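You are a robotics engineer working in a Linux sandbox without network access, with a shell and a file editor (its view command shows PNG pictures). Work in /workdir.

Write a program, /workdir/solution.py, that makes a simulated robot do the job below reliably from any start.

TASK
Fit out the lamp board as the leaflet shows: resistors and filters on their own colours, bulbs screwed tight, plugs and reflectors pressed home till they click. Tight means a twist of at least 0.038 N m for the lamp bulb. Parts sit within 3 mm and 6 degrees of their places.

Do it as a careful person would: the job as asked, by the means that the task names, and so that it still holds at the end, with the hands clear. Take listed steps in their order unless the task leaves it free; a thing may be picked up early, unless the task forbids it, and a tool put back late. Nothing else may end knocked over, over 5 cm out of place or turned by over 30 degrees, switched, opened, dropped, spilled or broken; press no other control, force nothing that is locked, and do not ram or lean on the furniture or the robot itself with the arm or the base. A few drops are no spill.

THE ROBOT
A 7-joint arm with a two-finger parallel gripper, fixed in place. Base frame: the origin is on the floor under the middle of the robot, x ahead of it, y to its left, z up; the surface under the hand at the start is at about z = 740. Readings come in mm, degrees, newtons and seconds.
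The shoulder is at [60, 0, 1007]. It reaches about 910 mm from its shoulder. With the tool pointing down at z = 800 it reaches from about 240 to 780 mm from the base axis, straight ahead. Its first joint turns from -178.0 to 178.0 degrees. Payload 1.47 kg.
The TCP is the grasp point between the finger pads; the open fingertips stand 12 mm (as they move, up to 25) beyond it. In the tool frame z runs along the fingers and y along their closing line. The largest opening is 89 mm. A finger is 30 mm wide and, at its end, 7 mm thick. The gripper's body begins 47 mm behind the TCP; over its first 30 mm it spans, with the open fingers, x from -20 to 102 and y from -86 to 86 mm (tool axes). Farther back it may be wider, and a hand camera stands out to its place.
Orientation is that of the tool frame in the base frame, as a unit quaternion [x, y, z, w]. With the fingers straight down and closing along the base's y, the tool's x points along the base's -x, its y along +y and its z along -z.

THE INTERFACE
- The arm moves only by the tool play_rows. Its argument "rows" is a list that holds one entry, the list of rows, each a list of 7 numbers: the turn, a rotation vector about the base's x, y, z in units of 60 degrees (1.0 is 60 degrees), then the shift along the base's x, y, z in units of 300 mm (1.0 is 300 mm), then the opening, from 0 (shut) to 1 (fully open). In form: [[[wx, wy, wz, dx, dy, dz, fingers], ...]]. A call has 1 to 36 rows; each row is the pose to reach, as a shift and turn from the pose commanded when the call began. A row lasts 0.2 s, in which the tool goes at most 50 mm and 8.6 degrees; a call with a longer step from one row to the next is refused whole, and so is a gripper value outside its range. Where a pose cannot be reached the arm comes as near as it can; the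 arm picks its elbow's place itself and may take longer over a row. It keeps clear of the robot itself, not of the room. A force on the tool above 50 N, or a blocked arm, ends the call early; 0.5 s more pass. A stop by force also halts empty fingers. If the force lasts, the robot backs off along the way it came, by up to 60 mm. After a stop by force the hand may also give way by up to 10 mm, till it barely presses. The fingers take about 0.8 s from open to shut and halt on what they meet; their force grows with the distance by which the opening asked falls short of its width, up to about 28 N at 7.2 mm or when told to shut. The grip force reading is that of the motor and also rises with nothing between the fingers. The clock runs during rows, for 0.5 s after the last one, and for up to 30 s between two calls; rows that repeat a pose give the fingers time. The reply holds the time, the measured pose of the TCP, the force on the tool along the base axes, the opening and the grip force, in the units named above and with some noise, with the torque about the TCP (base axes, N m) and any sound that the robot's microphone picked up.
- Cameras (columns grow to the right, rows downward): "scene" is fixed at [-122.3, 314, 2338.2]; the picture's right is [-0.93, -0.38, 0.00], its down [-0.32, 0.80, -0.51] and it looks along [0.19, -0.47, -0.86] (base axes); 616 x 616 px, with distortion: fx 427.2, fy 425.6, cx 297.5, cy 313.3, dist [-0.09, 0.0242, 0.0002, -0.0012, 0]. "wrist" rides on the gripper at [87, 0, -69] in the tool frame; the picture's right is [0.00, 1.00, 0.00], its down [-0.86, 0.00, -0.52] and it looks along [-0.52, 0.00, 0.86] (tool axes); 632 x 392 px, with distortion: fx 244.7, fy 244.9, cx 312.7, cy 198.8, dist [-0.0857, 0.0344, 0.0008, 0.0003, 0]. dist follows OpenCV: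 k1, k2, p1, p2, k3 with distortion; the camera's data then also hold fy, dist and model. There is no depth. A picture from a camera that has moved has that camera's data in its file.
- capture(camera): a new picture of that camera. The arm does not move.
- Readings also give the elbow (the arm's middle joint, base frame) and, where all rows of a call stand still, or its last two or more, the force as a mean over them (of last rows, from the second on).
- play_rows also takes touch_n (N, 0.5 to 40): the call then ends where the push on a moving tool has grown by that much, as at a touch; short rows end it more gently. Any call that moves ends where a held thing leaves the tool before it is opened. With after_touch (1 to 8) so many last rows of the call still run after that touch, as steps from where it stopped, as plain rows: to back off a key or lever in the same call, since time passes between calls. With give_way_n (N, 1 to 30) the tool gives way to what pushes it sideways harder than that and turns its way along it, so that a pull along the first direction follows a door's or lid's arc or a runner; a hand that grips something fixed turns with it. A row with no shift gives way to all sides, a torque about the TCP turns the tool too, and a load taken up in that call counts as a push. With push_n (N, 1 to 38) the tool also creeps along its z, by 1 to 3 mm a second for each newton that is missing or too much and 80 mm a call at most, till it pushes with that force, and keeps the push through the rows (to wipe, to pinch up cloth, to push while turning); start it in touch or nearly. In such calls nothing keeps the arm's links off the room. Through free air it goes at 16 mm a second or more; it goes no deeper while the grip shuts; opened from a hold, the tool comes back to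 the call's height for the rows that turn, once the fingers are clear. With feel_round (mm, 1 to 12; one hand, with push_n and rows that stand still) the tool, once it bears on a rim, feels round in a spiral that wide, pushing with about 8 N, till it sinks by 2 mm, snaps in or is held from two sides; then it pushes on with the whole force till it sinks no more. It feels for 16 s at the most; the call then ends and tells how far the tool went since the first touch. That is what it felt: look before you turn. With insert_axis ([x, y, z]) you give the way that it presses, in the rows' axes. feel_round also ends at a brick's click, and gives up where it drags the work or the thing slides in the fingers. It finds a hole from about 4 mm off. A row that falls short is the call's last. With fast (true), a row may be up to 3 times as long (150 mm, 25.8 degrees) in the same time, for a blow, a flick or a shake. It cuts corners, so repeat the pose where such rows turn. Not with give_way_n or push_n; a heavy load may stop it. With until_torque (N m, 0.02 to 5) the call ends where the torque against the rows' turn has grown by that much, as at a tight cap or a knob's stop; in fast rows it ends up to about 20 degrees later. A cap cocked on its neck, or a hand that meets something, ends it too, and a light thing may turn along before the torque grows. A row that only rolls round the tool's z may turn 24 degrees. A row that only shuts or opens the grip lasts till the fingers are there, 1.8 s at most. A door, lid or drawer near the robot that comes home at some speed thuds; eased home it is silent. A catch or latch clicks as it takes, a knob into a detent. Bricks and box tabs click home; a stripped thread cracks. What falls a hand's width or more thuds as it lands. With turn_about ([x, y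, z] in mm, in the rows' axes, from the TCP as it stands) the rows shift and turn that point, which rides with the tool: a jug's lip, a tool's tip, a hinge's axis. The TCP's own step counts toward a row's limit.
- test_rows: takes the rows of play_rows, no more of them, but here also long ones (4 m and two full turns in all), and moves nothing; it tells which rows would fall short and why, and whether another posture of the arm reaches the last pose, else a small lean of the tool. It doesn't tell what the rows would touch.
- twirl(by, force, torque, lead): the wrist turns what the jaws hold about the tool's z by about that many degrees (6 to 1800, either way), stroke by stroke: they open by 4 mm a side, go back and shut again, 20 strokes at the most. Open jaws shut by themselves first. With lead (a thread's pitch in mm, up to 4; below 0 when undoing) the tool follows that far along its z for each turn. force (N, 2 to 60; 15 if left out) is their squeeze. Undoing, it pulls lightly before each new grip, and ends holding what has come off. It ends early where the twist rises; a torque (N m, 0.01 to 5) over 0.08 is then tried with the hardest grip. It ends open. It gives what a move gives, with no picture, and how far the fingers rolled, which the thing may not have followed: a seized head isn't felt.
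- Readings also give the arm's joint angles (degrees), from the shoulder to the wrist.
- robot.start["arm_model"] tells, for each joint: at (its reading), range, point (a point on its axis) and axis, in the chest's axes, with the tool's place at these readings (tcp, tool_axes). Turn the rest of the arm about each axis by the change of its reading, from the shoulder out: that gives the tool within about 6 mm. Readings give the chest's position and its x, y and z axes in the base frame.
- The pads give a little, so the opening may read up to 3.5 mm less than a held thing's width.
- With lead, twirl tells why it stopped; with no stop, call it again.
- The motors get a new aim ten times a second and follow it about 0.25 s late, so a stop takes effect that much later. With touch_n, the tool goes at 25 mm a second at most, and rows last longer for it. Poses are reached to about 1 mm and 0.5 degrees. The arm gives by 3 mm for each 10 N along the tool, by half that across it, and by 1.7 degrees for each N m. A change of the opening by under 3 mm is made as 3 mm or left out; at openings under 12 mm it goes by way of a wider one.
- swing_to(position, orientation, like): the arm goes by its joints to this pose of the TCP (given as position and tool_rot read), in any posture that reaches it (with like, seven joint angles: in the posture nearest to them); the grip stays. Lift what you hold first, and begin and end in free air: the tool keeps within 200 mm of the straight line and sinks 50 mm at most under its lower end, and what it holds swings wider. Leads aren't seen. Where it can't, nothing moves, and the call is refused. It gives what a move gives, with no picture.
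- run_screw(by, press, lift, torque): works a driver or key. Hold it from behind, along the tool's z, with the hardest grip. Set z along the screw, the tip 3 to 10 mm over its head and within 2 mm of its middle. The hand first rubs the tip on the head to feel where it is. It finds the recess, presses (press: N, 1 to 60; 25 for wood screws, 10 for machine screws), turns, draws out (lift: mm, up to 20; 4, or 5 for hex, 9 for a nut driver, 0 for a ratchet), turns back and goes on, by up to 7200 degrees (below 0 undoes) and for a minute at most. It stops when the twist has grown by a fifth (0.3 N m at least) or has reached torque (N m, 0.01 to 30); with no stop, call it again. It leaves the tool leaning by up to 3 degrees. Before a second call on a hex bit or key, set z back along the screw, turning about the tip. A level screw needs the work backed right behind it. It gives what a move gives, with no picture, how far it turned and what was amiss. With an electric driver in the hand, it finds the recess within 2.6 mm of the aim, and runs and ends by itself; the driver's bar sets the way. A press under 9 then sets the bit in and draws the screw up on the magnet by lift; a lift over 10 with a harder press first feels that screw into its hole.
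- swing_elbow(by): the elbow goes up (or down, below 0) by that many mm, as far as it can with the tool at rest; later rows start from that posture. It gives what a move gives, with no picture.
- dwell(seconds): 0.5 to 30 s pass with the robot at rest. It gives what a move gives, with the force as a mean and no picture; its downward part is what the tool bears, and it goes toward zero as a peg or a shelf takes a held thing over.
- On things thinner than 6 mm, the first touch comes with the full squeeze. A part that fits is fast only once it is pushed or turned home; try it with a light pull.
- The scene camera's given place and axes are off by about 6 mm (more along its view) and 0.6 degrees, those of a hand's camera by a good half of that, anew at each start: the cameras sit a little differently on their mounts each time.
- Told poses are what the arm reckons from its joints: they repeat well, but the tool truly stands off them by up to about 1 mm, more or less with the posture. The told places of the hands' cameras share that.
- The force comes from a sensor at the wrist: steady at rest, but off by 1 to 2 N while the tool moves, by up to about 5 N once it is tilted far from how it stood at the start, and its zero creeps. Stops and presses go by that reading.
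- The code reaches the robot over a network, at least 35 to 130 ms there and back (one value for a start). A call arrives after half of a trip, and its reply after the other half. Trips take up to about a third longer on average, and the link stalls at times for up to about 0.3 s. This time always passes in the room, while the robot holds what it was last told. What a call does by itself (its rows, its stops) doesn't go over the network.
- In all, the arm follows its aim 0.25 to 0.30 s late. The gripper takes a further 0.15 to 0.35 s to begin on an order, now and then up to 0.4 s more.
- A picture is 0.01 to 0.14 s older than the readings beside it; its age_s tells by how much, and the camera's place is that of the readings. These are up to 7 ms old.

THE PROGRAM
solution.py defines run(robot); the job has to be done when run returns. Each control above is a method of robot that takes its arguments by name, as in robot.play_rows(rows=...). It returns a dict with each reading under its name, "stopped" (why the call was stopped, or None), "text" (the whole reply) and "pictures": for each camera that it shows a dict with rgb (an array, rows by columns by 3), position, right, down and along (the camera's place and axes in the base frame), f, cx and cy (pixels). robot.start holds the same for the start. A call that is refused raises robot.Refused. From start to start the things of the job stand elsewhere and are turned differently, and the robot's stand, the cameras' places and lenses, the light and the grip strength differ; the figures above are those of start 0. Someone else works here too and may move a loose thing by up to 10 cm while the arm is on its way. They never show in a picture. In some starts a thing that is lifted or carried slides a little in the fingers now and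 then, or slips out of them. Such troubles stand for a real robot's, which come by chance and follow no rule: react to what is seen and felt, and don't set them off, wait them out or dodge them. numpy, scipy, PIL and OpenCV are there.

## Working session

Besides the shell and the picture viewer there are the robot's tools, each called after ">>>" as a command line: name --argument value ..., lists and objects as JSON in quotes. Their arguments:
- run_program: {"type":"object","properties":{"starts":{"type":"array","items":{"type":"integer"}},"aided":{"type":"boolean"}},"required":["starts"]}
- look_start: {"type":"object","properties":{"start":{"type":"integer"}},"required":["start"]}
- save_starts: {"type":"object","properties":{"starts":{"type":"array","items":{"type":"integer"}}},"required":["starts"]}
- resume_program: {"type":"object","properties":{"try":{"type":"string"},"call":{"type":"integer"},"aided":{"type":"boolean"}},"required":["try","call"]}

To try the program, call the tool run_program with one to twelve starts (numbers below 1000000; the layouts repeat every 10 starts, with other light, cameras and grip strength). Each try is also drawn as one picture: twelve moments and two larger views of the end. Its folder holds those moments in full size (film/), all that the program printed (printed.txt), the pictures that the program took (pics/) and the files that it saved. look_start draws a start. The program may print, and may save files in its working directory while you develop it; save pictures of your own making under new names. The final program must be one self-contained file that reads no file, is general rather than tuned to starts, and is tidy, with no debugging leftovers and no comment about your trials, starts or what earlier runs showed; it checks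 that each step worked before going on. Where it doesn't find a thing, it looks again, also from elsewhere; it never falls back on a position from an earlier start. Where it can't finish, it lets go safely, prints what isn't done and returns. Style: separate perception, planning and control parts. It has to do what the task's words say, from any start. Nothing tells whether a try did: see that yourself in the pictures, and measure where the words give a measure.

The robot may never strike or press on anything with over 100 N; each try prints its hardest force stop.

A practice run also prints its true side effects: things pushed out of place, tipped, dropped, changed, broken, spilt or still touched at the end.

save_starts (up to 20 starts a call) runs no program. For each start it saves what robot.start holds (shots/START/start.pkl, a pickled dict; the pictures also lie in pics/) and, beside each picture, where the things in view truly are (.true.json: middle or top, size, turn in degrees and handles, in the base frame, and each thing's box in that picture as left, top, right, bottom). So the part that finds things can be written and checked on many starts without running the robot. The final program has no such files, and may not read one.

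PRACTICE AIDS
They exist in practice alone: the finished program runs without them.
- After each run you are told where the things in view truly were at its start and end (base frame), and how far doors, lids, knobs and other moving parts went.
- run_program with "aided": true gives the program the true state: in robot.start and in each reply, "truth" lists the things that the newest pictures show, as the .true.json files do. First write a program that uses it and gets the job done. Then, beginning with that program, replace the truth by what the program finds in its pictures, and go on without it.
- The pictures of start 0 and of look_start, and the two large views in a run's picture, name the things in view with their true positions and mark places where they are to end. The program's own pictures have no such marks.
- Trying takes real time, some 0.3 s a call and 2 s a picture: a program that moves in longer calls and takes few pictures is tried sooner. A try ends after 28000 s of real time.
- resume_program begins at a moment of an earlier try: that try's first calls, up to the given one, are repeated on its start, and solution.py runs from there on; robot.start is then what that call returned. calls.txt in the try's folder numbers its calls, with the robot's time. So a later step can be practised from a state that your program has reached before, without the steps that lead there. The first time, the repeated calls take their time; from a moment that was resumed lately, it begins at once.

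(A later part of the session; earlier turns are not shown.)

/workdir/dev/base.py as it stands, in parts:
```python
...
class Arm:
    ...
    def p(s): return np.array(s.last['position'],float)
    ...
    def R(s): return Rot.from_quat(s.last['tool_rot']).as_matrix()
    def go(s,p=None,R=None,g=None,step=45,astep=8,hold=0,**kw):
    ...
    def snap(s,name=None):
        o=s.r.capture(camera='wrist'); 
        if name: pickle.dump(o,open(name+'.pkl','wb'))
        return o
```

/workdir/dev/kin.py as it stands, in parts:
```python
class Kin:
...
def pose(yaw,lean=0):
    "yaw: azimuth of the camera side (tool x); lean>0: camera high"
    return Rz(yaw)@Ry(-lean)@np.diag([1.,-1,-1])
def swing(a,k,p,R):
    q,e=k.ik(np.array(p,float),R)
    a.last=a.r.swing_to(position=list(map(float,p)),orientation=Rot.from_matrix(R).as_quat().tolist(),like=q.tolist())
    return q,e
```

>>> run_program --starts '[1]' --aided true

```text
start 1: the program ran to its end; ended at 128 s after 110 calls; force stops 0; side effects: none; picture: runs/004_start1/film.png
truly, at the start (base frame, mm): lamp board middle [589.0, -57.0, 762.0], turned -89.0 degrees; red filter middle [620.0, 141.0, 769.0], turned -90.0 degrees; green filter middle [620.0, 285.0, 769.0], turned -90.0 degrees; blue filter middle [620.0, 213.0, 769.0], turned -90.0 degrees; link plug middle [482.0, -285.0, 748.0], turned -99.0 degrees; red resistor plug middle [713.0, -329.0, 748.0], turned -118.0 degrees; lamp bulb middle [496.0, 366.0, 748.0], turned 149.0 degrees; reflector tube middle [705.0, 285.0, 785.0], turned -90.0 degrees; link plug middle [480.0, -221.0, 748.0], turned 120.0 degrees; green resistor plug middle [730.0, -379.0, 748.0], turned 176.0 degrees; lamp bulb middle [623.0, 380.0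, 748.0], turned 109.0 degrees; reflector tube middle [705.0, 213.0, 785.0], turned -90.0 degrees; link plug middle [619.0, -410.0, 748.0], turned -102.0 degrees; blue resistor plug middle [524.0, -406.0, 748.0], turned 173.0 degrees; lamp bulb middle [587.0, 94.0, 748.0], turned -2.0 degrees; reflector tube middle [705.0, 141.0, 785.0], turned -90.0 degrees
truly, at the end (base frame, mm): lamp board middle [589.0, -57.0, 762.0], turned -89.0 degrees; red filter middle [620.0, 141.0, 769.0], turned -90.0 degrees; green filter middle [620.0, 285.0, 769.0], turned -90.0 degrees; blue filter middle [620.0, 213.0, 769.0], turned -90.0 degrees; red resistor plug middle [713.0, -329.0, 748.0], turned -118.0 degrees; lamp bulb middle [496.0, 366.0, 748.0], turned 149.0 degrees; reflector tube middle [705.0, 285.0, 785.0], turned -90.0 degrees; link plug middle [480.0, -221.0, 748.0], turned 120.0 degrees; green resistor plug middle [730.0, -379.0, 748.0], turned 176.0 degrees; lamp bulb middle [623.0, 380.0, 748.0], turned 109.0 degrees; reflector tube middle [705.0, 213.0, 785.0], turned -90.0 degrees; link plug middle [619.0, -410.0, 748.0], turned -102.0 degrees; lamp bulb middle [587.0, 94.0, 748.0], turned -2.0 degrees; reflector tube middle [705.0, 141.0, 785.0], turned -90.0 degrees; bulb rack middle [625.0, 213.0, 749.0], turned -90.0 degrees; plug rack middle [600.0, -297.0, 751.0], turned -90.0 degrees
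commanded pose now lies on the row's line, as far along as the tool got [379.8, 0.3, 759.2] [0.2, 0.1, 0.5] [-0.02, 0.03, 0.0]
50 50.0 0.2 [380.3, -0.4, 763.5] [0.0, 0.1, 1.0] stopped in row 12: the force on the tool changed by as much as was asked; the commanded pose now lies on the row's line, as far along as the tool got [380.3, -0.4, 763.5] [0.1, -0.2, 0.6] [0.04, 0.0, 0.0]
40 40.0 0.2 [380.3, -0.2, 764.7] [0.1, -0.3, 0.9] stopped in row 12: the force on the tool changed by as much as was asked; the commanded pose now lies on the row's line, as far along as the tool got [380.3, -0.2, 764.7] [-0.3, 0.0, 0.3] [0.02, -0.03, 0.0]
34 34.0 0.1 [379.7, 0.1, 765.1] [-0.1, -0.1, 0.5] stopped in row 12: the force on the tool changed by as much as was asked; the commanded pose now lies on the row's line, as far along as the tool got [379.8, 0.0, 765.1] [0.2, 0.1, 0.4] [0.0, 0.03, 0.0]
24 24.0 0.1 [380.5, -0.0, 765.7] [-0.3, -0.2, 0.8] stopped in row 12: the force on the tool changed by as much as was asked; the commanded pose now lies on the row's line, as far along as the tool got [380.7, 0.1, 765.7] [0.2, -0.2, 0.4] [0.02, 0.02, -0.01]
16 16.0 0.1 [380.3, 0.9, 765.7] [-0.2, -0.3, 0.5] stopped in row 12: the force on the tool changed by as much as was asked; the commanded pose now lies on the row's line, as far along as the tool got [380.6, 0.8, 765.7] [0.3, -0.1, 0.1] [0.02, 0.05, 0.0]
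8 8.0 0.5 [380.4, -0.3, 765.5] [0.2, -0.5, 0.7] stopped in row 12: the force on the tool changed by as much as was asked; the commanded pose now lies on the row's line, as far along as the tool got [380.4, -0.2, 765.6] [-0.1, -0.1, 0.4] [0.02, -0.02, 0.01]
0 0.0 22.1 [379.8, -0.4, 764.9] [-0.1, -0.3, 0.5] stopped in row 12: the force on the tool changed by as much as was asked; the commanded pose now lies on the row's line, as far along as the tool got [380.0, -0.3, 764.9] [0.1, -0.1, 0.2] [0.04, 0.01, -0.01]
time: 126.4
position: [379.8, -0.4, 764.9]
tool_rot: [1.0, -0.003, -0.002, 0.001]
contact_force: [-0.1, -0.3, 0.5]
moment: [0.05, 0.0, -0.01]
finger_gap: 0.0
grasp_force: 22.1
joint angles: [125.5, -41.4, -109.1, 134.8, 121.5, -47.1, -120.8]
elbow: [219.9, -139.0, 1216.0]
joints allow a turn about the tool's z of: [350.0, -60.0]
chest position: [0.1, -0.0, 1007.0]
chest axes: [[1.0, 0.0, 0.0], [0.0, 1.0, 0.0], [0.0, 0.0, 1.0]]
stopped in row 12: the force on the tool changed by as much as was asked; the commanded pose now lies on the row's line, as far along as the tool got
```

```bash
cd /workdir; cut -c1-420 runs/004_start1/printed.txt | sed 's/stopped in row.*tool got//' | head -58; python3 -c "
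import importlib
for m in ['numba','torch','skimage','sklearn','matplotlib','mujoco']:
    print(m, importlib.util.find_spec(m) is not None)" 2>&1 | tail -7
```

```text
(array([ -8.3, -15.6,   0. , 127.7,   0. ,  68. ,  -8.3]), np.float64(3.712694752894823e-07))
time: 3.8
position: [450.3, -56.6, 999.8]
tool_rot: [1.0, 0.0, 0.001, 0.002]
contact_force: [0.1, 0.0, 0.0]
moment: [0.01, 0.01, -0.01]
finger_gap: 88.7
grasp_force: 0.2
joint angles: [-8.9, -15.7, 0.7, 127.8, 0.0, 67.8, -8.2]
elbow: [31.9, 5.1, 1302.9]
chest position: [0.1, -0.0, 1007.0]
chest axes: [[1.0, 0.0, 0.0], [0.0, 1.0, 0.0], [0.0, 0.0, 1.0]]
{'stopped': None, 'text': 'would fall short: row 1 (row 1: the arm is stretched; short by 70.0 mm and 0.0 degrees; no clear posture reaches the last pose from here; it does with the tool turned by [0.0, -30.0, 0.0] degrees about the base axes)', 'would fall short': 'row 1 (row 1: the arm is stretched; short by 70.0 mm and 0.0 degrees; no clear posture reaches the last pose from here; it does with the tool turned by [
{'stopped': None, 'text': 'every row is in reach', 'every row is in reach': '', 'truth': [{'name': 'lamp board', 'centre': [589.0, -57.0, 762.0], 'size': [240.0, 200.0, 44.0], 'yaw': -89.0, 'tilt': 0, 'foot_top_z': [740.0, 784.0]}, {'name': 'red filter', 'centre': [620.0, 141.0, 769.0], 'size': [44.0, 44.0, 21.0], 'yaw': -90.0, 'tilt': 0, 'foot_top_z': [759.0, 780.0]}, {'name': 'green filter', 'centre': [620.0, 285.0
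0 [611. -57. 882.] [611.3, -57.4, 881.7] None [-7.5, 21.0, 1.7, 104.0, -0.5, 55.2, -5.5] [ -5.9  20.8   0.  104.3   0.   54.9  -5.9] fk [-0.1  0.2  0.1] [-0.1, 0.0, 0.1] 5.8
1 [697. -57. 928.] [692.6, -57.1, 926.7] None [-4.9, 58.8, 1.1, 32.4, -2.1, 103.0, -4.7] [ -4.6  67.3   0.   16.7  -1.3 110.7  -4.9] fk [-0.1  1.  -0.3] [-0.1, 0.3, -0.8] 7.3
2 [600. -38. 882.] [599.3, -38.4, 881.7] None [-14.7, 18.8, 11.8, 107.7, -4.9, 53.9, -60.9] [ -4.   18.5   0.  107.6   0.   53.9 -64. ] fk [0.3 0.1 0.3] [0.1, 0.2, -0.1] 9.8
3 [643.  37. 928.] [642.9, 37.5, 928.3] None [0.4, 32.3, 11.0, 78.6, -17.5, 80.0, -44.8] [  8.3  31.9   0.   78.9 -11.9  78.9 -48.4] fk [ 0.1  0.  -0.1] [0.0, -0.2, -0.1] 11.3
4 [578. -38. 882.] [578.5, -37.8, 881.5] None [-22.7, 15.9, 20.0, 112.6, -7.1, 52.8, -119.3] [  -4.2   14.7    0.   113.1    0.    52.2 -124.2] fk [ 0.4 -0.1 -0.1] [-0.1, 0.1, 0.2] 13.8
5 [535.  37. 928.] [535.2, 37.1, 928.2] None [-14.1, 0.3, 23.9, 125.4, -18.4, 50.4, -98.7] [  9.9   0.3   0.  125.3 -18.3  50.6 -98.9] fk [-0.2 -0.4 -0.4] [0.0, 0.1, 0.1] 15.3
6 [568. -49. 882.] [568.0, -49.6, 881.7] None [-24.0, 14.0, 19.5, 115.0, -6.0, 52.1, -161.7] [  -5.5   13.1    0.   115.2    0.    51.6 -165.5] fk [-0.1 -0.7  0. ] [-0.2, -0.1, 0.0] 17.3
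7 [487. -20. 928.] [486.7, -20.2, 928.2] None [-21.9, -15.5, 20.6, 143.5, 1.4, 36.6, -162.1] [  -1.   -14.3    0.   143.3   -8.    37.  -155.2] fk [ 0.4 -0.   0.7] [-0.1, 0.0, 0.2] 19.0
8 [589. -35. 882.] [588.8, -34.3, 882.4] None [-23.1, 17.8, 21.1, 110.0, -7.7, 53.8, -88.2] [ -3.8  16.6   0.  110.4   0.   53.  -93.8] fk [ 0.3  0.1 -0. ] [-0.4, -0.1, 0.4] 21.6
9 [589.  51. 928.] [589.2, 50.5, 928.5] None [-8.5, 16.8, 22.1, 103.7, -23.0, 65.9, -66.5] [ 11.3  15.7   0.  103.9 -16.4  64.3 -71.1] fk [-0.4 -0.5 -0.7] [-0.1, -0.3, 0.2] 23.1
10 [608. -46. 882.] [607.7, -45.9, 881.4] None [-18.6, 20.9, 15.4, 105.1, -6.5, 55.1, -30.6] [ -4.8  20.1   0.  105.3   0.   54.6 -34.8] fk [-0.  -0.3  0. ] [-0.2, 0.1, 0.1] 25.6
11 [683.  -3. 928.] [683.2, -2.4, 928.2] None [-3.3, 48.8, 12.3, 50.9, -15.5, 94.6, -23.5] [  2.5  48.6   0.   50.5  -6.9  94.3 -27.2] fk [ 0.  -0.1 -0.7] [-0.2, -0.4, 0.1] 27.1
12 [608. -68. 882.] [608.1, -68.3, 882.1] None [-11.3, 20.6, 4.5, 104.6, -1.4, 54.9, 24.0] [ -7.1  20.5   0.  104.7   0.   54.8  22.9] fk [ 0.1 -0.3  0.2] [-0.2, 0.0, 0.3] 29.6
13 [ 683. -111.  928.] [682.8, -111.1, 928.0] None [-13.4, 56.3, 4.3, 36.9, 1.3, 101.0, 19.2] [-12.   56.7   0.   36.    4.7 101.5  18.4] fk [-0.   0.8 -0.4] [0.5, -0.4, 0.2] 31.3
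14 [589. -79. 882.] [589.9, -78.8, 881.7] None [-2.9, 17.7, -6.2, 108.9, 2.6, 53.6, 79.7] [ -8.5  17.4   0.  109.2   0.   53.4  81.5] fk [-0.1 -0.4  0.3] [0.0, -0.2, 0.4] 33.7
15 [ 589. -165.  928.] [588.7, -165.4, 927.6] None [-16.8, 22.4, -7.2, 93.9, 17.4, 70.8, 59.5] [-22.7  22.3   0.   94.   14.7  70.2  61.5] fk [-0.1 -0.2  0.9] [0.0, -0.2, 0.1] 35.2
16 [570. -68. 882.] [569.6, -68.0, 881.7] None [4.7, 14.1, -13.0, 114.4, 3.7, 51.9, 140.3] [ -7.6  13.8   0.  114.2   0.   51.9 142.4] fk [-0.3 -0.3 -0.2] [-0.1, -0.2, 0.1] 37.7
17 [ 495. -111.  928.] [495.2, -110.4, 928.5] None [-1.1, -7.9, -17.0, 135.3, 13.2, 43.1, 122.8] [-18.4  -7.6   0.  135.3  16.4  43.4 120.5] fk [-0.1 -0.  -0.6] [-0.1, 0.0, 0.1] 39.1
18 [578. -76. 882.] [578.4, -75.7, 881.6] None [3.3, 15.8, -12.5, 112.0, 4.3, 52.6, 108.6] [ -8.3  15.4   0.  112.    0.   52.5 111.7] fk [-0.1 -0.1  0.2] [0.2, 0.0, 0.1] 41.0
19 [ 535. -151.  928.] [534.5, -152.1, 929.0] None [-8.2, 6.6, -15.8, 116.9, 19.9, 56.6, 85.2] [-23.4   6.5   0.  117.   18.1  56.1  86.5] fk [0.2 0.2 0.3] [0.3, 0.1, 0.2] 42.5
20 [600. -76. 882.] [600.6, -75.0, 881.3] None [-1.4, 19.7, -7.3, 106.2, 3.0, 54.6, 50.2] [ -8.   19.3   0.  106.5   0.   54.2  52. ] fk [-0.5 -0.8 -0.3] [-0.1, 0.0, 0.1] 44.9
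21 [ 643. -151.  928.] [642.3, -152.1, 927.5] None [-14.5, 38.4, -6.4, 68.3, 13.7, 85.2, 37.4] [-18.4  38.5   0.   67.8   9.9  85.1  39.7] fk [-0.5  0.2 -0.2] [0.3, 0.2, 0.1] 46.5
22 [400, 0, 900] [400.0, 0.2, 899.9] None [-4.5, -20.4, 4.5, 149.0, 2.0, 51.2, -1.5] [  0.  -20.2   0.  148.8   0.   51.3   0. ] fk [-0.1  0.2  0. ] [0.0, -0.3, 0.1] 49.0
23 [400, 0, 900] [400.0, 0.5, 900.9] None [9.7, -20.8, -9.3, 148.9, -4.5, 51.4, -86.3] [  0.  -20.2   0.  148.9   0.   51.3 -90. ] fk [ 0.4 -0.1  0.6] [0.0, 0.0, 0.0] 52.3
24 [400, 50, 900] [401.0, 49.2, 900.2] None [14.0, 10.4, -42.7, 138.5, 59.8, 92.9, -153.6] [ -27.7    7.4    0.   139.4   56.4   87.3 -150.9] fk [-0.2  0.2  0. ] [1.0, -0.1, 0.2] 54.9
25 [400, 50, 900] [399.1, 51.0, 899.0] None [11.7, -28.2, -34.4, 171.9, 93.7, 46.4, -148.3] [ -23.1  -23.3    0.   172.1   97.9   61.7 -146.9] fk [-0.2  0.  -0.2] [0.7, 0.1, 0.2] 57.0
26 [450, 50, 900] [441.0, 48.2, 900.7] None [3.3, -26.0, 3.6, 171.3, 174.7, 35.5, -175.2] [  11.2  -23.1    0.   169.5 -162.5   37.4  169.8] fk [-0.5  0.1 -0.6] [-0.1, 0.1, 0.7] 58.9
27 [400, -50, 900] [440.4, 46.6, 900.7] None [3.1, -26.2, 3.7, 171.4, 175.5, 35.5, -175.6] [ 23.1 -23.3   0.  172.1 -98.   61.7 146.9] fk [ 0.1 -0.3  0. ] [0.1, -0.1, 0.7] 59.7
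28 [400, -50, 900] [440.1, 45.3, 900.4] None [3.0, -26.3, 3.5, 171.6, 174.9, 35.5, -175.4] [ 27.7   7.4   0.  139.4 -56.4  87.3 150.9] fk [-0.7 -0.1 -0.7] [0.3, -0.2, 0.7] 60.6
29 [400, -50, 900] [437.4, 37.9, 901.0] None [-25.3, -33.8, 42.0, 169.1, 175.4, 27.6, -148.0] [ -8.4 -19.4   0.  148.2   0.   51.2  81.6] fk [-0.1 -0.4 -0.3] [0.1, -0.1, 0.7] 61.9
30 [400, -50, 900] [399.9, -49.7, 899.9] None [106.4, -32.7, -94.3, 120.7, 142.5, -62.3, -149.2] [ -8.4 -19.4   0.  148.2   0.   51.2  -8.4] fk [-0.1  0.3  0.1] [0.2, -0.1, 0.2] 64.6
89 88.7 0.1 [380.3, 0.1, 752.6] [0.1, -0.1, 0.4]  [380.2, -0.1, 752.7] [0.0, -0.2, 0.3] [0.04, 0.02, 0.0]
70 70.0 0.0 [379.8, 0.3, 759.2] [0.4, -0.6, 0.6]  [379.8, 0.3, 759.2] [0.2, 0.1, 0.5] [-0.02, 0.03, 0.0]
50 50.0 0.2 [380.3, -0.4, 763.5] [0.0, 0.1, 1.0]  [380.3, -0.4, 763.5] [0.1, -0.2, 0.6] [0.04, 0.0, 0.0]
40 40.0 0.2 [380.3, -0.2, 764.7] [0.1, -0.3, 0.9]  [380.3, -0.2, 764.7] [-0.3, 0.0, 0.3] [0.02, -0.03, 0.0]
34 34.0 0.1 [379.7, 0.1, 765.1] [-0.1, -0.1, 0.5]  [379.8, 0.0, 765.1] [0.2, 0.1, 0.4] [0.0, 0.03, 0.0]
24 24.0 0.1 [380.5, -0.0, 765.7] [-0.3, -0.2, 0.8]  [380.7, 0.1, 765.7] [0.2, -0.2, 0.4] [0.02, 0.02, -0.01]
16 16.0 0.1 [380.3, 0.9, 765.7] [-0.2, -0.3, 0.5]  [380.6, 0.8, 765.7] [0.3, -0.1, 0.1] [0.02, 0.05, 0.0]
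8 8.0 0.5 [380.4, -0.3, 765.5] [0.2, -0.5, 0.7]  [380.4, -0.2, 765.6] [-0.1, -0.1, 0.4] [0.02, -0.02, 0.01]
0 0.0 22.1 [379.8, -0.4, 764.9] [-0.1, -0.3, 0.5]  [380.0, -0.3, 764.9] [0.1, -0.1, 0.2] [0.04, 0.01, -0.01]
time: 126.4
position: [379.8, -0.4, 764.9]
tool_rot: [1.0, -0.003, -0.002, 0.001]
contact_force: [-0.1, -0.3, 0.5]
Traceback (most recent call last):
  File "<string>", line 4, in <module>
    print(m, importlib.util.find_spec(m) is not None)
             ^^^^^^^^^^^^^^
AttributeError: module 'importlib' has no attribute 'util'
```

```bash
cd /workdir
cat > dev/cam.py <<'E'
import numpy as np, cv2, pickle
from scipy.spatial.transform import Rotation as Rot
class Cam:
    def __init__(s,pic,corr=None):
        s.rgb=pic['rgb']; s.R=Rot.from_matrix(np.array([pic['right'],pic['down'],pic['along']]).T).as_matrix(); s.p=np.array(pic['position'],float)
        s.K=np.array([[pic['f'],0,pic['cx']],[0,pic['fy'],pic['cy']],[0,0,1]]); s.d=np.array(pic['dist'],float)
        if corr is not None:
            s.p=s.p+s.R@corr[:3]; s.R=s.R@Rot.from_rotvec(corr[3:6],degrees=True).as_matrix()
    def proj(s,P):
        c=(np.asarray(P,float)-s.p)@s.R; x=c[...,0]/c[...,2]; y=c[...,1]/c[...,2]; r=x*x+y*y; k1,k2,p1,p2,k3=s.d
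        g=1+r*(k1+r*(k2+r*k3))
        return np.stack([s.K[0,0]*(x*g+2*p1*x*y+p2*(r+2*x*x))+s.K[0,2], s.K[1,1]*(y*g+p1*(r+2*y*y)+2*p2*x*y)+s.K[1,2]],-1)
    def ray(s,uv):
        n=cv2.undistortPointsIter(np.asarray(uv,float).reshape(-1,1,2),s.K,s.d,None,None,(3,50,1e-9)).reshape(-1,2)
        return np.c_[n,np.ones(len(n))]@s.R.T
    def onplane(s,uv,z):
        r=s.ray(uv); return s.p+r*((z-s.p[2])/r[:,2])[:,None]
    def ortho(s,o,ex,ey,nx,ny):
        i,j=np.meshgrid(np.arange(nx),np.arange(ny)); P=np.array(o)+i[...,None]*np.array(ex)+j[...,None]*np.array(ey)
        uv=s.proj(P).astype(np.float32); return cv2.remap(s.rgb,uv[...,0],uv[...,1],cv2.INTER_CUBIC)
def load(f): return pickle.load(open(f,'rb'))
def save(f,im): cv2.imwrite(f,np.ascontiguousarray(im[...,::-1]) if im.ndim==3 else im)
def grid(ims,n):
    ims=list(ims)
    while len(ims)%n: ims.append(np.zeros_like(ims[0]))
    return np.vstack([np.hstack(ims[i:i+n]) for i in range(0,len(ims),n)])
E
cat > dev/t1.py <<'E'
import sys; sys.path.insert(0,'/workdir/dev')
from cam import *
ims=[]
a=np.radians(-89); ex=np.array([np.cos(a),np.sin(a),0]); ey=np.array([-np.sin(a),np.cos(a),0]); c=np.array([589,-57,770.])
for i in (0,4,8,16):
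    o=load(f'/workdir/runs/004_start1/v{i}.pkl'); cam=Cam(o['pictures']['wrist'])
    print(o['pictures']['wrist']['age_s'], Rot.from_quat(o['tool_rot']).as_matrix().T@(cam.p-o['position']), (Rot.from_quat(o['tool_rot']).as_matrix().T@cam.R)[:,2])
    ims.append(cam.ortho(c-130*ex+110*ey,ex*.4,-ey*.4,650,550))
save('/workdir/dev/a.png',grid(ims,2))
E
python3 dev/t1.py
```

```text
Traceback (most recent call last):
  File "/workdir/dev/t1.py", line 7, in <module>
    print(o['pictures']['wrist']['age_s'], Rot.from_quat(o['tool_rot']).as_matrix().T@(cam.p-o['position']), (Rot.from_quat(o['tool_rot']).as_matrix().T@cam.R)[:,2])
                                                         ~^^^^^^^^^^^^
KeyError: 'tool_rot'
```

View /workdir/dev/a.png

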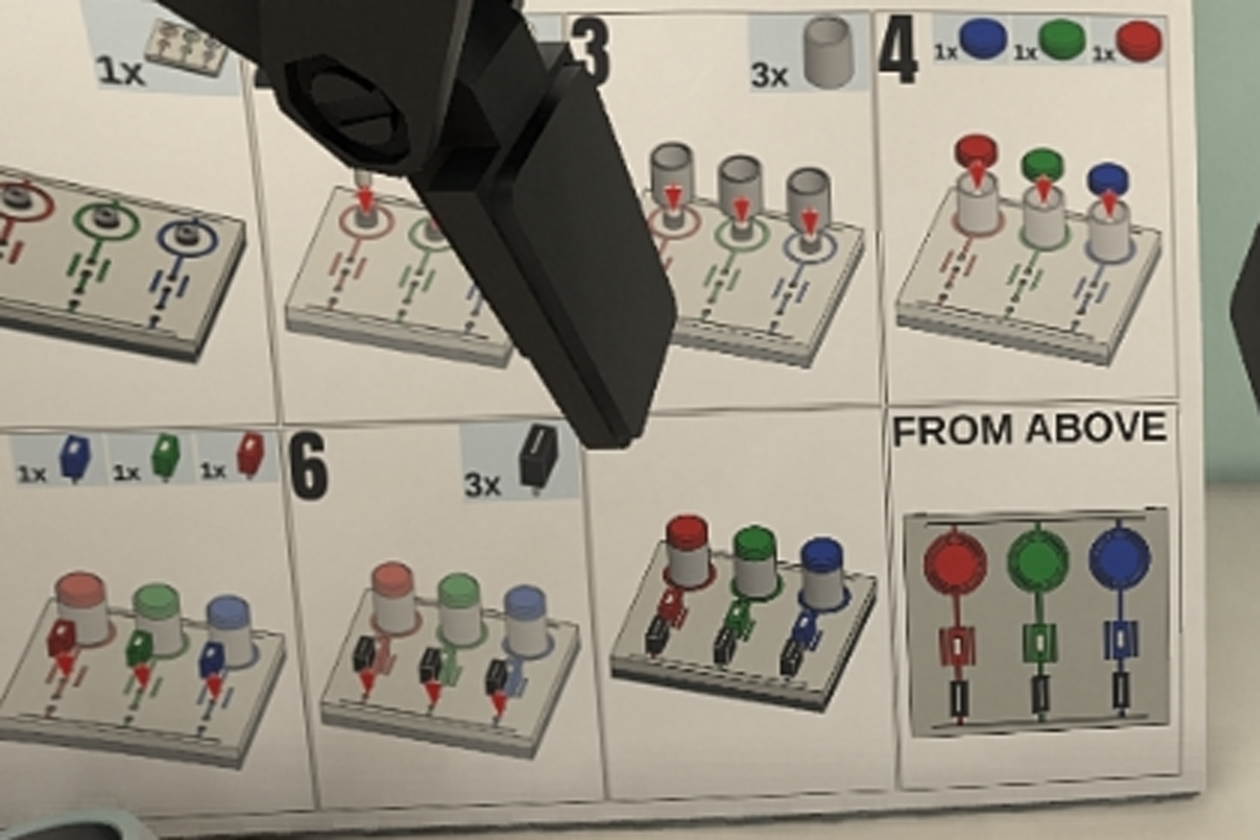

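```bash
cd /workdir; sed -i "s/    print(o\['pictures'\].*/    print(o['pictures']['wrist']['age_s'], list(o), cam.p)/" dev/t1.py; python3 dev/t1.py
```

```text
0.037 ['stopped', 'text', 'taken', 'truth', 'pictures'] [698.  -59.1 952. ]
0.034 ['stopped', 'text', 'taken', 'truth', 'pictures'] [535.   36.2 951.8]
0.052 ['stopped', 'text', 'taken', 'truth', 'pictures'] [589.4  51.4 952.9]
0.043 ['stopped', 'text', 'taken', 'truth', 'pictures'] [ 493.9 -111.6  952.3]
```

View /workdir/dev/a.png

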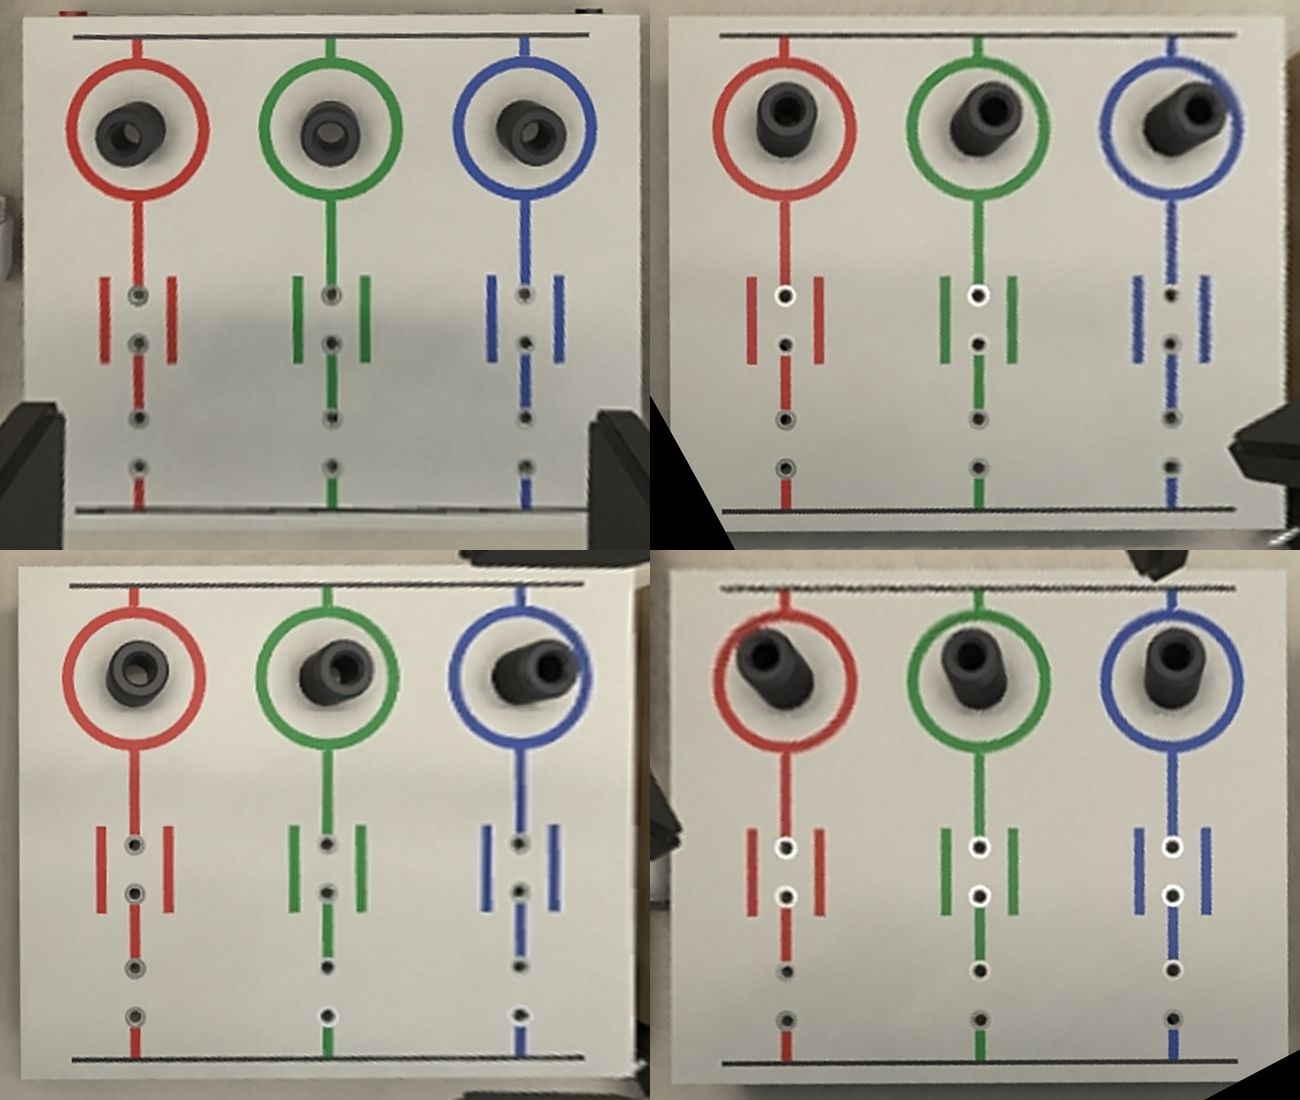

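```bash
cd /workdir; cat > dev/t2.py <<'E'
import sys; sys.path.insert(0,'/workdir/dev')
from cam import *
from scipy.optimize import least_squares
from scipy.ndimage import map_coordinates
np.set_printoptions(precision=3,suppress=True,linewidth=200)
def model(g):
    ringy,ringr,barx,rail1,rail2,s0,s1,s2,s3,pitch=g
    P=[];N=[];T=[]
    for lx in(-pitch,0,pitch):
        for a in np.arange(15,360,30):
            n=np.array([np.cos(np.radians(a)),np.sin(np.radians(a))]); P.append(np.array([lx,ringy])+ringr*n);N.append(n);T.append(0)
        for y in(22,14,6,-38,-45,-85): P.append([lx,y]);N.append([1,0]);T.append(1)
        for y in(-6,-17,-29):
            for s in(-1,1): P.append([lx+s*barx,y]);N.append([1,0]);T.append(2)
    for x in(-92,-60,-45,-30,-15,15,30,45,60,92):
        for y in(rail1,rail2): P.append([x,y]);N.append([0,1]);T.append(3)
    return np.array(P,float),np.array(N,float),np.array(T)
g0=np.array([57,26,13,93,-92,-8,-27,-56,-75,75.])
pics=[load(f'/workdir/runs/004_start1/v{i}.pkl')['pictures']['wrist'] for i in range(22)]
def world(P,b):
    a=np.radians(b[3]);R=np.array([[np.cos(a),-np.sin(a)],[np.sin(a),np.cos(a)]]); return np.c_[P@R.T+b[:2],np.full(len(P),b[2])]
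def measure(cam,b,g,w):
    P,N,T=model(g); s=np.arange(-w,w+.01,.25)
    Q=(P[:,None]+N[:,None]*s[None,:,None]); uv=cam.proj(world(Q.reshape(-1,2),b))
    im=(cam.rgb.astype(float)/255).min(2)
    v=map_coordinates(im,[uv[:,1],uv[:,0]],order=1,cval=0).reshape(len(P),-1)
    l=v[:,:3].mean(1);r=v[:,-3:].mean(1); bg=l[:,None]+(r-l)[:,None]*np.linspace(0,1,len(s))
    d=np.clip(1-v/np.maximum(bg,1e-3),0,1); ok=(np.minimum(l,r)>.3)&(np.abs(l-r)<.06)&(d.max(1)>.25)
    d=np.clip(d-.15*d.max(1)[:,None],0,None); off=(d*s).sum(1)/np.maximum(d.sum(1),1e-9)
    return ok,cam.proj(world(P+N*off[:,None],b))
def unpack(x):
    g=g0.copy(); g[:5]=x[10:15]; return x[:6],x[6:10],g,x[15:]
def mk(p,c,k):
    cam=Cam(p,c)
    if len(k): cam.K[0,0]+=k[0];cam.K[1,1]+=k[1];cam.K[0,2]+=k[2];cam.K[1,2]+=k[3];cam.d[:2]+=k[4:6]*.01
    return cam
x=np.r_[np.zeros(6),589,-57,774,-89,g0[:5]]
def resid(cam,b,g,m):
    P,N,T=model(g); ok,uv=m; W=cam.onplane(uv[ok],b[2]); a=np.radians(b[3]);R=np.array([[np.cos(a),-np.sin(a)],[np.sin(a),np.cos(a)]])
    return (((W[:,:2]-b[:2])@R-P[ok])*N[ok]).sum(1)
for it in range(5):
    if it==4: x=np.r_[x,np.zeros(6)]
    c,b,g,k=unpack(x); M=[measure(mk(p,c,k),b,g,6.5 if it<2 else 5.5) for p in pics]
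    def f(x):
        c,b,g,k=unpack(x); return np.concatenate([resid(mk(p,c,k),b,g,m) for p,m in zip(pics,M)])
    r=least_squares(f,x,loss='soft_l1',f_scale=.3); x=r.x
    print(it,len(r.fun),np.median(np.abs(r.fun))*1.48,x)
    if it>=3:
        c,b,g,k=unpack(x)
        for i,(p,m) in enumerate(zip(pics,M)):
            cam=mk(p,c,k); r=least_squares(lambda bb:resid(cam,bb,g,m),b,loss='soft_l1',f_scale=.1); print('   ',i,m[0].sum(),r.x-b,round(np.median(np.abs(r.fun))*1.48,3)) if i%2==0 or it==4 else 0
        pickle.dump((c,b,g,k),open(f'/workdir/dev/ba{it}.pkl','wb'))
E
python3 dev/t2.py
```

```text
0 1203 0.2322218838985051 [ -0.534   0.857   5.026  -0.089   0.004  -0.246 563.433 -59.339 771.706 -88.551  82.174  25.505  12.998 118.172 -65.784]
1 1215 0.20429147453121516 [   -0.583     0.832     5.249    -0.055     0.009    -0.181  2938.837    -1.673   771.469   -88.609 -2293.932    25.665    12.982 -2257.902 -2441.825]
2 1119 0.21625313117194309 [   -0.542     0.82      5.334    -0.037    -0.004    -0.149  3306.611     5.701   771.353   -88.642 -2661.765    25.669    12.982 -2625.753 -2809.655]
3 1119 0.21768116026463757 [   -0.537     0.821     5.339    -0.036    -0.005    -0.149  3502.448    10.296   771.35    -88.643 -2857.656    25.669    12.982 -2821.646 -3005.544]
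    0 54 [-0.02  -0.051  0.296  0.002] 0.046
    2 53 [-0.062 -0.662  0.161 -0.012] 0.052
    4 53 [-0.142 -3.55   0.417 -0.073] 0.075
    6 48 [ 0.014 -3.727  0.507 -0.077] 0.125
    8 54 [ 0.022 -0.11  -0.037 -0.011] 0.074
    10 55 [-0.344 -0.363 -0.229 -0.007] 0.077
    12 56 [ 0.017 -0.177 -0.217 -0.002] 0.049
    14 54 [-0.148 -0.801  0.081 -0.012] 0.08
    16 52 [-0.101 -2.577  0.114 -0.047] 0.098
    18 53 [-0.019 -1.385 -0.06  -0.024] 0.082
    20 54 [-0.107 -1.14   0.    -0.02 ] 0.074
4 1119 0.19414958010454939 [   -0.444     0.835     5.181     0.111    -0.296    -0.046  3310.006     0.483   771.442   -88.754 -2665.028    25.669    12.982 -2629.026 -2812.929    -0.154    -0.057    -1.207    -0.688
     0.608    -0.458]
    0 54 [ 0.022 -2.29   0.287 -0.046] 0.063
    1 47 [-0.1    2.212 -0.226  0.047] 0.081
    2 53 [-0.075 -1.631  0.078 -0.032] 0.049
    3 49 [ 0.041  4.522 -0.321  0.095] 0.06
    4 53 [-0.162 -2.51   0.358 -0.055] 0.098
    5 48 [-0.286 -0.167  0.214 -0.008] 0.108
    6 48 [ 0.024 -3.807  0.453 -0.085] 0.108
    7 47 [ 0.173 -3.165  0.254 -0.071] 0.1
    8 54 [-0.004  0.096 -0.097 -0.006] 0.069
    9 46 [ 0.098  2.633 -0.13   0.051] 0.104
    10 55 [-0.338 -2.444 -0.279 -0.052] 0.062
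    11 52 [-0.281  5.667 -0.136  0.117] 0.079
    12 56 [ 0.06  -1.606 -0.204 -0.033] 0.058
    13 53 [-0.272  3.623 -0.45   0.072] 0.07
    14 54 [-0.167  0.668  0.07   0.019] 0.058
    15 50 [-0.058  1.288 -0.056  0.028] 0.074
    16 52 [-0.097 -1.693  0.053 -0.033] 0.078
    17 47 [ 0.11  -0.019  0.626  0.004] 0.118
    18 53 [-0.038 -0.001 -0.094  0.003] 0.052
    19 46 [-0.134  1.569  0.18   0.039] 0.055
    20 54 [-0.104 -0.605  0.003 -0.01 ] 0.072
    21 48 [-0.128  1.23  -0.142  0.02 ] 0.06
```

```bash
cd /workdir; sed -i 's/g=g0.copy(); g\[:5\]=x\[10:15\]/g=g0.copy(); g[[9,1,2,3,4]]=x[10:15]/; s/589,-57,774,-89,g0\[:5\]/589,-57,774,-89,g0[[9,1,2,3,4]]/; s/if i%2==0 or it==4/if i%3==0 and it==3/' dev/t2.py; cat >> dev/t2.py <<'E'
c,b,g,k=load('/workdir/dev/ba3.pkl'); ims=[]
for p,m in zip(pics,M):
    cam=mk(p,c,k); bb=least_squares(lambda bb:resid(cam,bb,g,m),b,loss='soft_l1',f_scale=.1).x
    a=np.radians(bb[3]); ex=np.array([np.cos(a),np.sin(a),0]); ey=np.array([-np.sin(a),np.cos(a),0])
    ims.append(cam.ortho(bb[:3]-130*ex-110*ey,ex*.2,ey*.2,1301,1101))
im=np.median(ims,0); np.save('/workdir/dev/board.npy',im.astype(np.uint8))
gm=im.mean(2)
def edges(v,o,thr=4):
    d=np.abs(np.convolve(v,[1,1,0,-1,-1],'same')); d[:3]=0;d[-3:]=0
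    return [round(o+.2*(np.arange(i-4,i+5)*d[i-4:i+5]).sum()/d[i-4:i+5].sum(),2) for i in range(5,len(v)-5) if d[i]==d[i-4:i+5].max() and d[i]>thr]
print('x edges',np.array(edges(gm[640:660].mean(0),-130,15)))
print('y edges',np.array(edges(gm[:,820:860].mean(1),-110,15)))
print('bar',np.array(edges(gm[:,650+60:650+70].mean(1),-110,25)))
print('ring',np.array(edges(gm[830:840].mean(0),-130,25)))
for lx in(-g[9],0,g[9]):
    for y in(-8,-27,-56,-75):
        i=int(round((lx+130)/.2));j=int((y+110)/.2); w=gm[j-14:j+15,i-14:i+15]; d=np.clip(70-w,0,None); yy,xx=np.mgrid[-14:15,-14:15]*.2
        print(round((d*xx).sum()/d.sum()+i*.2-130,2),round((d*yy).sum()/d.sum()+y,2),end=' | ')
    print()
print(gm[int((110-27)/.2),650-30:650+31:2].round())
E
python3 dev/t2.py
```

```text
0 1203 0.23316172729907123 [ -0.526   0.838   5.33   -0.079   0.003  -0.245 588.542 -58.703 771.604 -88.553  74.923  25.48   12.985  92.964 -90.813]
1 1799 0.19555360684384937 [ -0.601   0.837   5.794  -0.061   0.016  -0.187 588.465 -58.726 771.445 -88.599  74.807  25.598  12.965  92.962 -90.576]
2 1910 0.20039145366768962 [ -0.6     0.838   5.9    -0.054   0.014  -0.17  588.46  -58.722 771.392 -88.611  74.783  25.598  12.962  92.938 -90.543]
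3 1911 0.19985358877538373 [ -0.598   0.839   5.897  -0.054   0.013  -0.17  588.462 -58.721 771.393 -88.611  74.783  25.598  12.962  92.938 -90.545]
    0 90 [-0.104 -0.128  0.263 -0.015] 0.053
    3 83 [ 0.16   0.018 -0.262  0.081] 0.077
    6 84 [ 0.091  0.083  0.368 -0.046] 0.102
    9 83 [ 0.21   0.112 -0.255  0.041] 0.118
    12 92 [-0.059 -0.054 -0.228  0.   ] 0.053
    15 86 [-0.044 -0.037 -0.052  0.035] 0.085
    18 89 [-0.003 -0.08  -0.071 -0.035] 0.068
    21 84 [-0.156  0.248 -0.094  0.037] 0.091
4 1911 0.18838071146867322 [ -0.51    0.774   4.953  -0.442  -0.25   -0.083 588.016 -58.727 771.739 -88.706  74.195  25.396  12.856  92.644 -89.363   2.507   2.706  -1.1     1.382   0.639  -1.327]
x edges [-119.32  -76.65  -72.84   -1.84    1.87   72.85   76.62  119.37  123.87]
y edges [-98.27 -91.5  -89.61  92.01  93.86 100.67]
bar [-98.21 -91.55 -89.62 -33.76   0.05  32.39  37.4   76.62  81.62  91.96  93.86 100.73]
ring [-119.25 -102.59  -98.27  -87.84  -85.46  -63.78  -51.24  -47.    -27.67  -23.45  -11.02   11.09   23.54   27.81   47.02   51.36   63.83   87.65   98.26  102.5   119.35]
-74.47 -7.07 | -74.4 -26.02 | -74.55 -54.8 | -74.34 -73.61 | 
0.1 -7.14 | 0.05 -26.09 | 0.06 -54.81 | 0.15 -73.65 | 
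74.62 -7.2 | 74.63 -26.08 | 74.63 -54.89 | 74.67 -73.73 | 
[185. 184. 183. 184. 184. 180. 171. 161. 146. 132. 115.  84.  58.  46.  44.  42.  42.  48.  64.  82. 101. 126. 150. 157. 161. 169. 181. 182. 180. 186. 188.]
```

```bash
cd /workdir
cat dev/base.py dev/kin.py > solution.py; cat >> solution.py <<'E'
def run(robot):
    a=Arm(robot); k=Kin(robot.start)
    np.set_printoptions(precision=1,suppress=True)
    swing(a,k,[450,-57,1000],pose(0))
    n=0
    def view(c,yaw,lean,dist):
        nonlocal n
        R=pose(yaw,lean); look=R@np.array([-0.52,0,0.86]); p=np.array(c)-look*dist-R@np.array([87,0,-69])
        hi=np.r_[p[:2],max(p[2],900)]
        if np.linalg.norm(a.p-p)>150 or abs(yaw-a.yaw)>100:
            a.go(np.r_[a.p[:2],max(a.p[2],900)]); 
            if abs(yaw-a.yaw)>150: a.go(None,pose((yaw+a.yaw)/2))
            a.go(hi,R)
        o=a.go(p,R,hold=1); a.yaw=yaw
        print(n,p,o['position'],o['stopped'],o['joint angles'])
        a.snap(f'v{n}'); n+=1
    a.yaw=0
    # plugs at the rack's front
    view([481,-253,748],150,0,150); view([481,-253,748],150,30,150); view([481,-253,748],90,0,170); view([481,-253,748],90,-31,150)
    # plug rack
    view([600,-297,762],140,-20,200); view([600,-297,762],50,0,200); view([600,-297,762],-50,0,200);view([600,-297,762],-120,0,200)
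    view([524,-406,748],-120,10,170); view([619,-410,748],-150,0,170); view([720,-350,748],-150,0,170);view([720,-350,748],130,0,170)
    # bulb rack
    view([625,213,759],-140,-20,240); view([625,213,759],-60,0,240); view([625,213,759],100,0,240)
    view([705,213,790],160,-10,150); view([620,213,770],160,20,170);view([540,213,759],160,0,140);view([540,213,759],160,-25,140)
    view([496,366,748],-120,0,135); view([496,366,748],-120,-28,125); view([496,366,748],-120,30,150)
    view([645,-56,784],150,-25,130); view([645,-56,784],150,20,150)
    # surroundings
    view([830,0,800],160,10,400); view([830,200,800],-140,10,350);view([830,-200,800],140,10,350); view([700,-550,780],110,0,350); view([650,450,780],-110,0,350); view([300,0,740],0,0,400)
E
```

```text
(no output)
```

>>> run_program --starts '[1]'

```text
start 1: the program ran to its end; ended at 131 s after 93 calls; force stops 0; side effects: none; picture: runs/005_start1/film.png
truly, at the start (base frame, mm): lamp board middle [589.0, -57.0, 762.0], turned -89.0 degrees; red filter middle [620.0, 141.0, 769.0], turned -90.0 degrees; green filter middle [620.0, 285.0, 769.0], turned -90.0 degrees; blue filter middle [620.0, 213.0, 769.0], turned -90.0 degrees; link plug middle [482.0, -285.0, 748.0], turned -99.0 degrees; red resistor plug middle [713.0, -329.0, 748.0], turned -118.0 degrees; lamp bulb middle [496.0, 366.0, 748.0], turned 149.0 degrees; reflector tube middle [705.0, 285.0, 785.0], turned -90.0 degrees; link plug middle [480.0, -221.0, 748.0], turned 120.0 degrees; green resistor plug middle [730.0, -379.0, 748.0], turned 176.0 degrees; lamp bulb middle [623.0, 380.0, 748.0], turned 109.0 degrees; reflector tube middle [705.0, 213.0, 785.0], turned -90.0 degrees; link plug middle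 [619.0, -410.0, 748.0], turned -102.0 degrees; blue resistor plug middle [524.0, -406.0, 748.0], turned 173.0 degrees; lamp bulb middle [587.0, 94.0, 748.0], turned -2.0 degrees; reflector tube middle [705.0, 141.0, 785.0], turned -90.0 degrees
truly, at the end (base frame, mm): lamp board middle [589.0, -57.0, 762.0], turned -89.0 degrees; red filter middle [620.0, 141.0, 769.0], turned -90.0 degrees; green filter middle [620.0, 285.0, 769.0], turned -90.0 degrees; blue filter middle [620.0, 213.0, 769.0], turned -90.0 degrees; link plug middle [482.0, -285.0, 748.0], turned -99.0 degrees; lamp bulb middle [496.0, 366.0, 748.0], turned 149.0 degrees; reflector tube middle [705.0, 285.0, 785.0], turned -90.0 degrees; link plug middle [480.0, -221.0, 748.0], turned 120.0 degrees; green resistor plug middle [730.0, -379.0, 748.0], turned 176.0 degrees; lamp bulb middle [623.0, 380.0, 748.0], turned 109.0 degrees; reflector tube middle [705.0, 213.0, 785.0], turned -90.0 degrees; link plug middle [619.0, -410.0, 748.0], turned -102.0 degrees; blue resistor plug middle [524.0, -406.0, 748.0], turned 173.0 degrees; lamp bulb middle [587.0, 94.0, 748.0], turned -2.0 degrees; reflector tube middle [705.0, 141.0, 785.0], turned -90.0 degrees; bulb rack middle [625.0, 213.0, 749.0], turned -90.0 degrees
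264.1  853. ] [560.4, -265.1, 853.4] None [-51.2, 18.1, 23.7, 122.5, -27.4, 23.3, -145.9]
5 [ 610.9 -284.   865. ] [611.6, -283.2, 864.4] None [-35.6, 35.5, 11.1, 85.0, -7.4, 60.7, -73.0]
6 [ 610.9 -310.   865. ] [610.3, -310.1, 864.9] None [-25.0, 36.9, -5.9, 82.3, 3.9, 60.7, 18.6]
7 [ 591.5 -311.7  865. ] [591.2, -311.9, 865.6] None [-15.7, 35.1, -19.1, 87.0, 12.7, 60.0, 82.0]
8 [ 530.  -395.6  824.3] [529.5, -395.8, 823.6] None [-17.5, 38.5, -24.5, 91.6, 6.3, 51.7, 79.2]
9 [ 617.8 -410.7  825.2] [618.9, -410.3, 825.0] None [-24.8, 57.2, -22.3, 56.9, 20.1, 69.1, 105.2]
10 [ 718.8 -350.7  825.2] [678.1, -373.2, 825.7] None [-26.4, 72.7, -20.2, 26.8, 19.5, 81.8, 114.4]
11 [ 719.1 -348.9  825.2] [682.1, -365.7, 847.9] None [-30.8, 73.7, 1.5, 20.1, -1.3, 85.6, -47.7]
12 [561.8 160.  875.2] [561.4, 160.0, 875.5] None [15.6, 7.8, 1.0, 130.3, 18.4, 24.4, 141.3]
13 [643.9 180.3 896.4] [643.5, 181.0, 896.4] None [12.5, 31.1, 6.0, 86.2, -3.4, 63.0, 79.1]
14 [618.4 250.2 896.4] [618.6, 250.0, 896.1] None [-2.1, 35.6, 34.8, 85.8, -21.3, 65.2, -63.2]
15 [703.5 213.5 850.7] [703.7, 213.4, 850.5] None [-4.2, 48.3, 36.8, 76.2, -39.5, 59.9, -119.8]
16 [643.6 204.4 843. ] [643.2, 204.5, 843.5] None [-6.3, 59.3, 42.4, 57.7, -21.5, 87.8, -132.5]
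17 [553.3 208.1 810.4] [553.0, 208.3, 810.4] None [-18.8, 33.4, 46.2, 110.9, -31.8, 49.2, -115.6]
18 [531.7 216.  811.6] [531.9, 216.0, 811.7] None [-5.7, 20.1, 34.6, 127.3, -62.2, 32.7, -81.5]
19 [504.4 380.5 795.1] [504.0, 381.4, 795.1] None [31.3, 34.5, 11.0, 99.2, -8.7, 47.2, 166.2]
20 [496.7 367.2 792.3] [497.0, 366.9, 792.6] None [10.9, 27.8, 27.4, 128.3, 2.1, 1.2, 151.0]
21 [514.9 398.7 795.5] [513.0, 397.2, 795.0] None [44.0, 75.6, 2.2, 24.2, -9.5, 107.8, 164.4]
22 [644.6 -55.7 831. ] [643.6, -56.4, 830.4] None [-22.1, 23.4, 17.6, 118.5, -48.5, 22.3, -114.6]
23 [670.1 -70.5 837.3] [670.4, -70.2, 837.8] None [-23.0, 58.8, 28.9, 52.3, -15.3, 91.5, -150.7]
24 [ 762.9   24.4 1091.8] [682.0, -56.4, 926.3] None [-13.3, 64.2, 24.1, 24.5, -13.2, 109.8, -153.0]
25 [ 789.2  165.8 1045. ] [733.4, 57.0, 985.6] None [8.7, 58.6, -7.2, 24.5, 0.4, 98.9, 71.0]
26 [ 789.2 -165.8 1045. ] [742.0, 7.2, 997.4] None [-1.9, 59.2, 7.6, 21.8, -4.0, 98.7, -29.4]
27 [ 667.5 -460.7 1012. ] [707.2, -192.6, 1002.3] None [-18.1, 59.8, 5.1, 19.4, -2.8, 101.4, -81.2]
28 [ 617.5  360.7 1012. ] [618.0, 359.8, 1012.4] None [37.7, 46.7, -12.1, 41.9, 9.1, 92.1, 139.6]
29 [ 421.    0. 1015.] [421.5, 1.2, 1015.0] None [29.1, -25.0, -24.3, 130.8, -10.8, 72.6, 10.3]
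```

```bash
cd /workdir; cat > dev/t1.py <<'E'
import sys; sys.path.insert(0,'/workdir/dev')
from cam import *
L=lambda i: load(f'/workdir/runs/005_start1/v{i}.pkl')['pictures']['wrist']['rgb']
def crop(i,w=110,h=80,f=2,c=(312,198)): 
    im=cv2.resize(L(i)[c[1]-h:c[1]+h,c[0]-w:c[0]+w][::-1,::-1],None,fx=f,fy=f,interpolation=cv2.INTER_CUBIC); cv2.putText(im,str(i),(5,20),0,.6,(255,255,0),2); return im
save('/workdir/dev/a.png',grid([crop(i) for i in (0,1,3,8,9,15,16,17,18)]+[crop(i,55,40,4) for i in (19,20,22)],3))
E
python3 dev/t1.py
```

```text
(no output)
```

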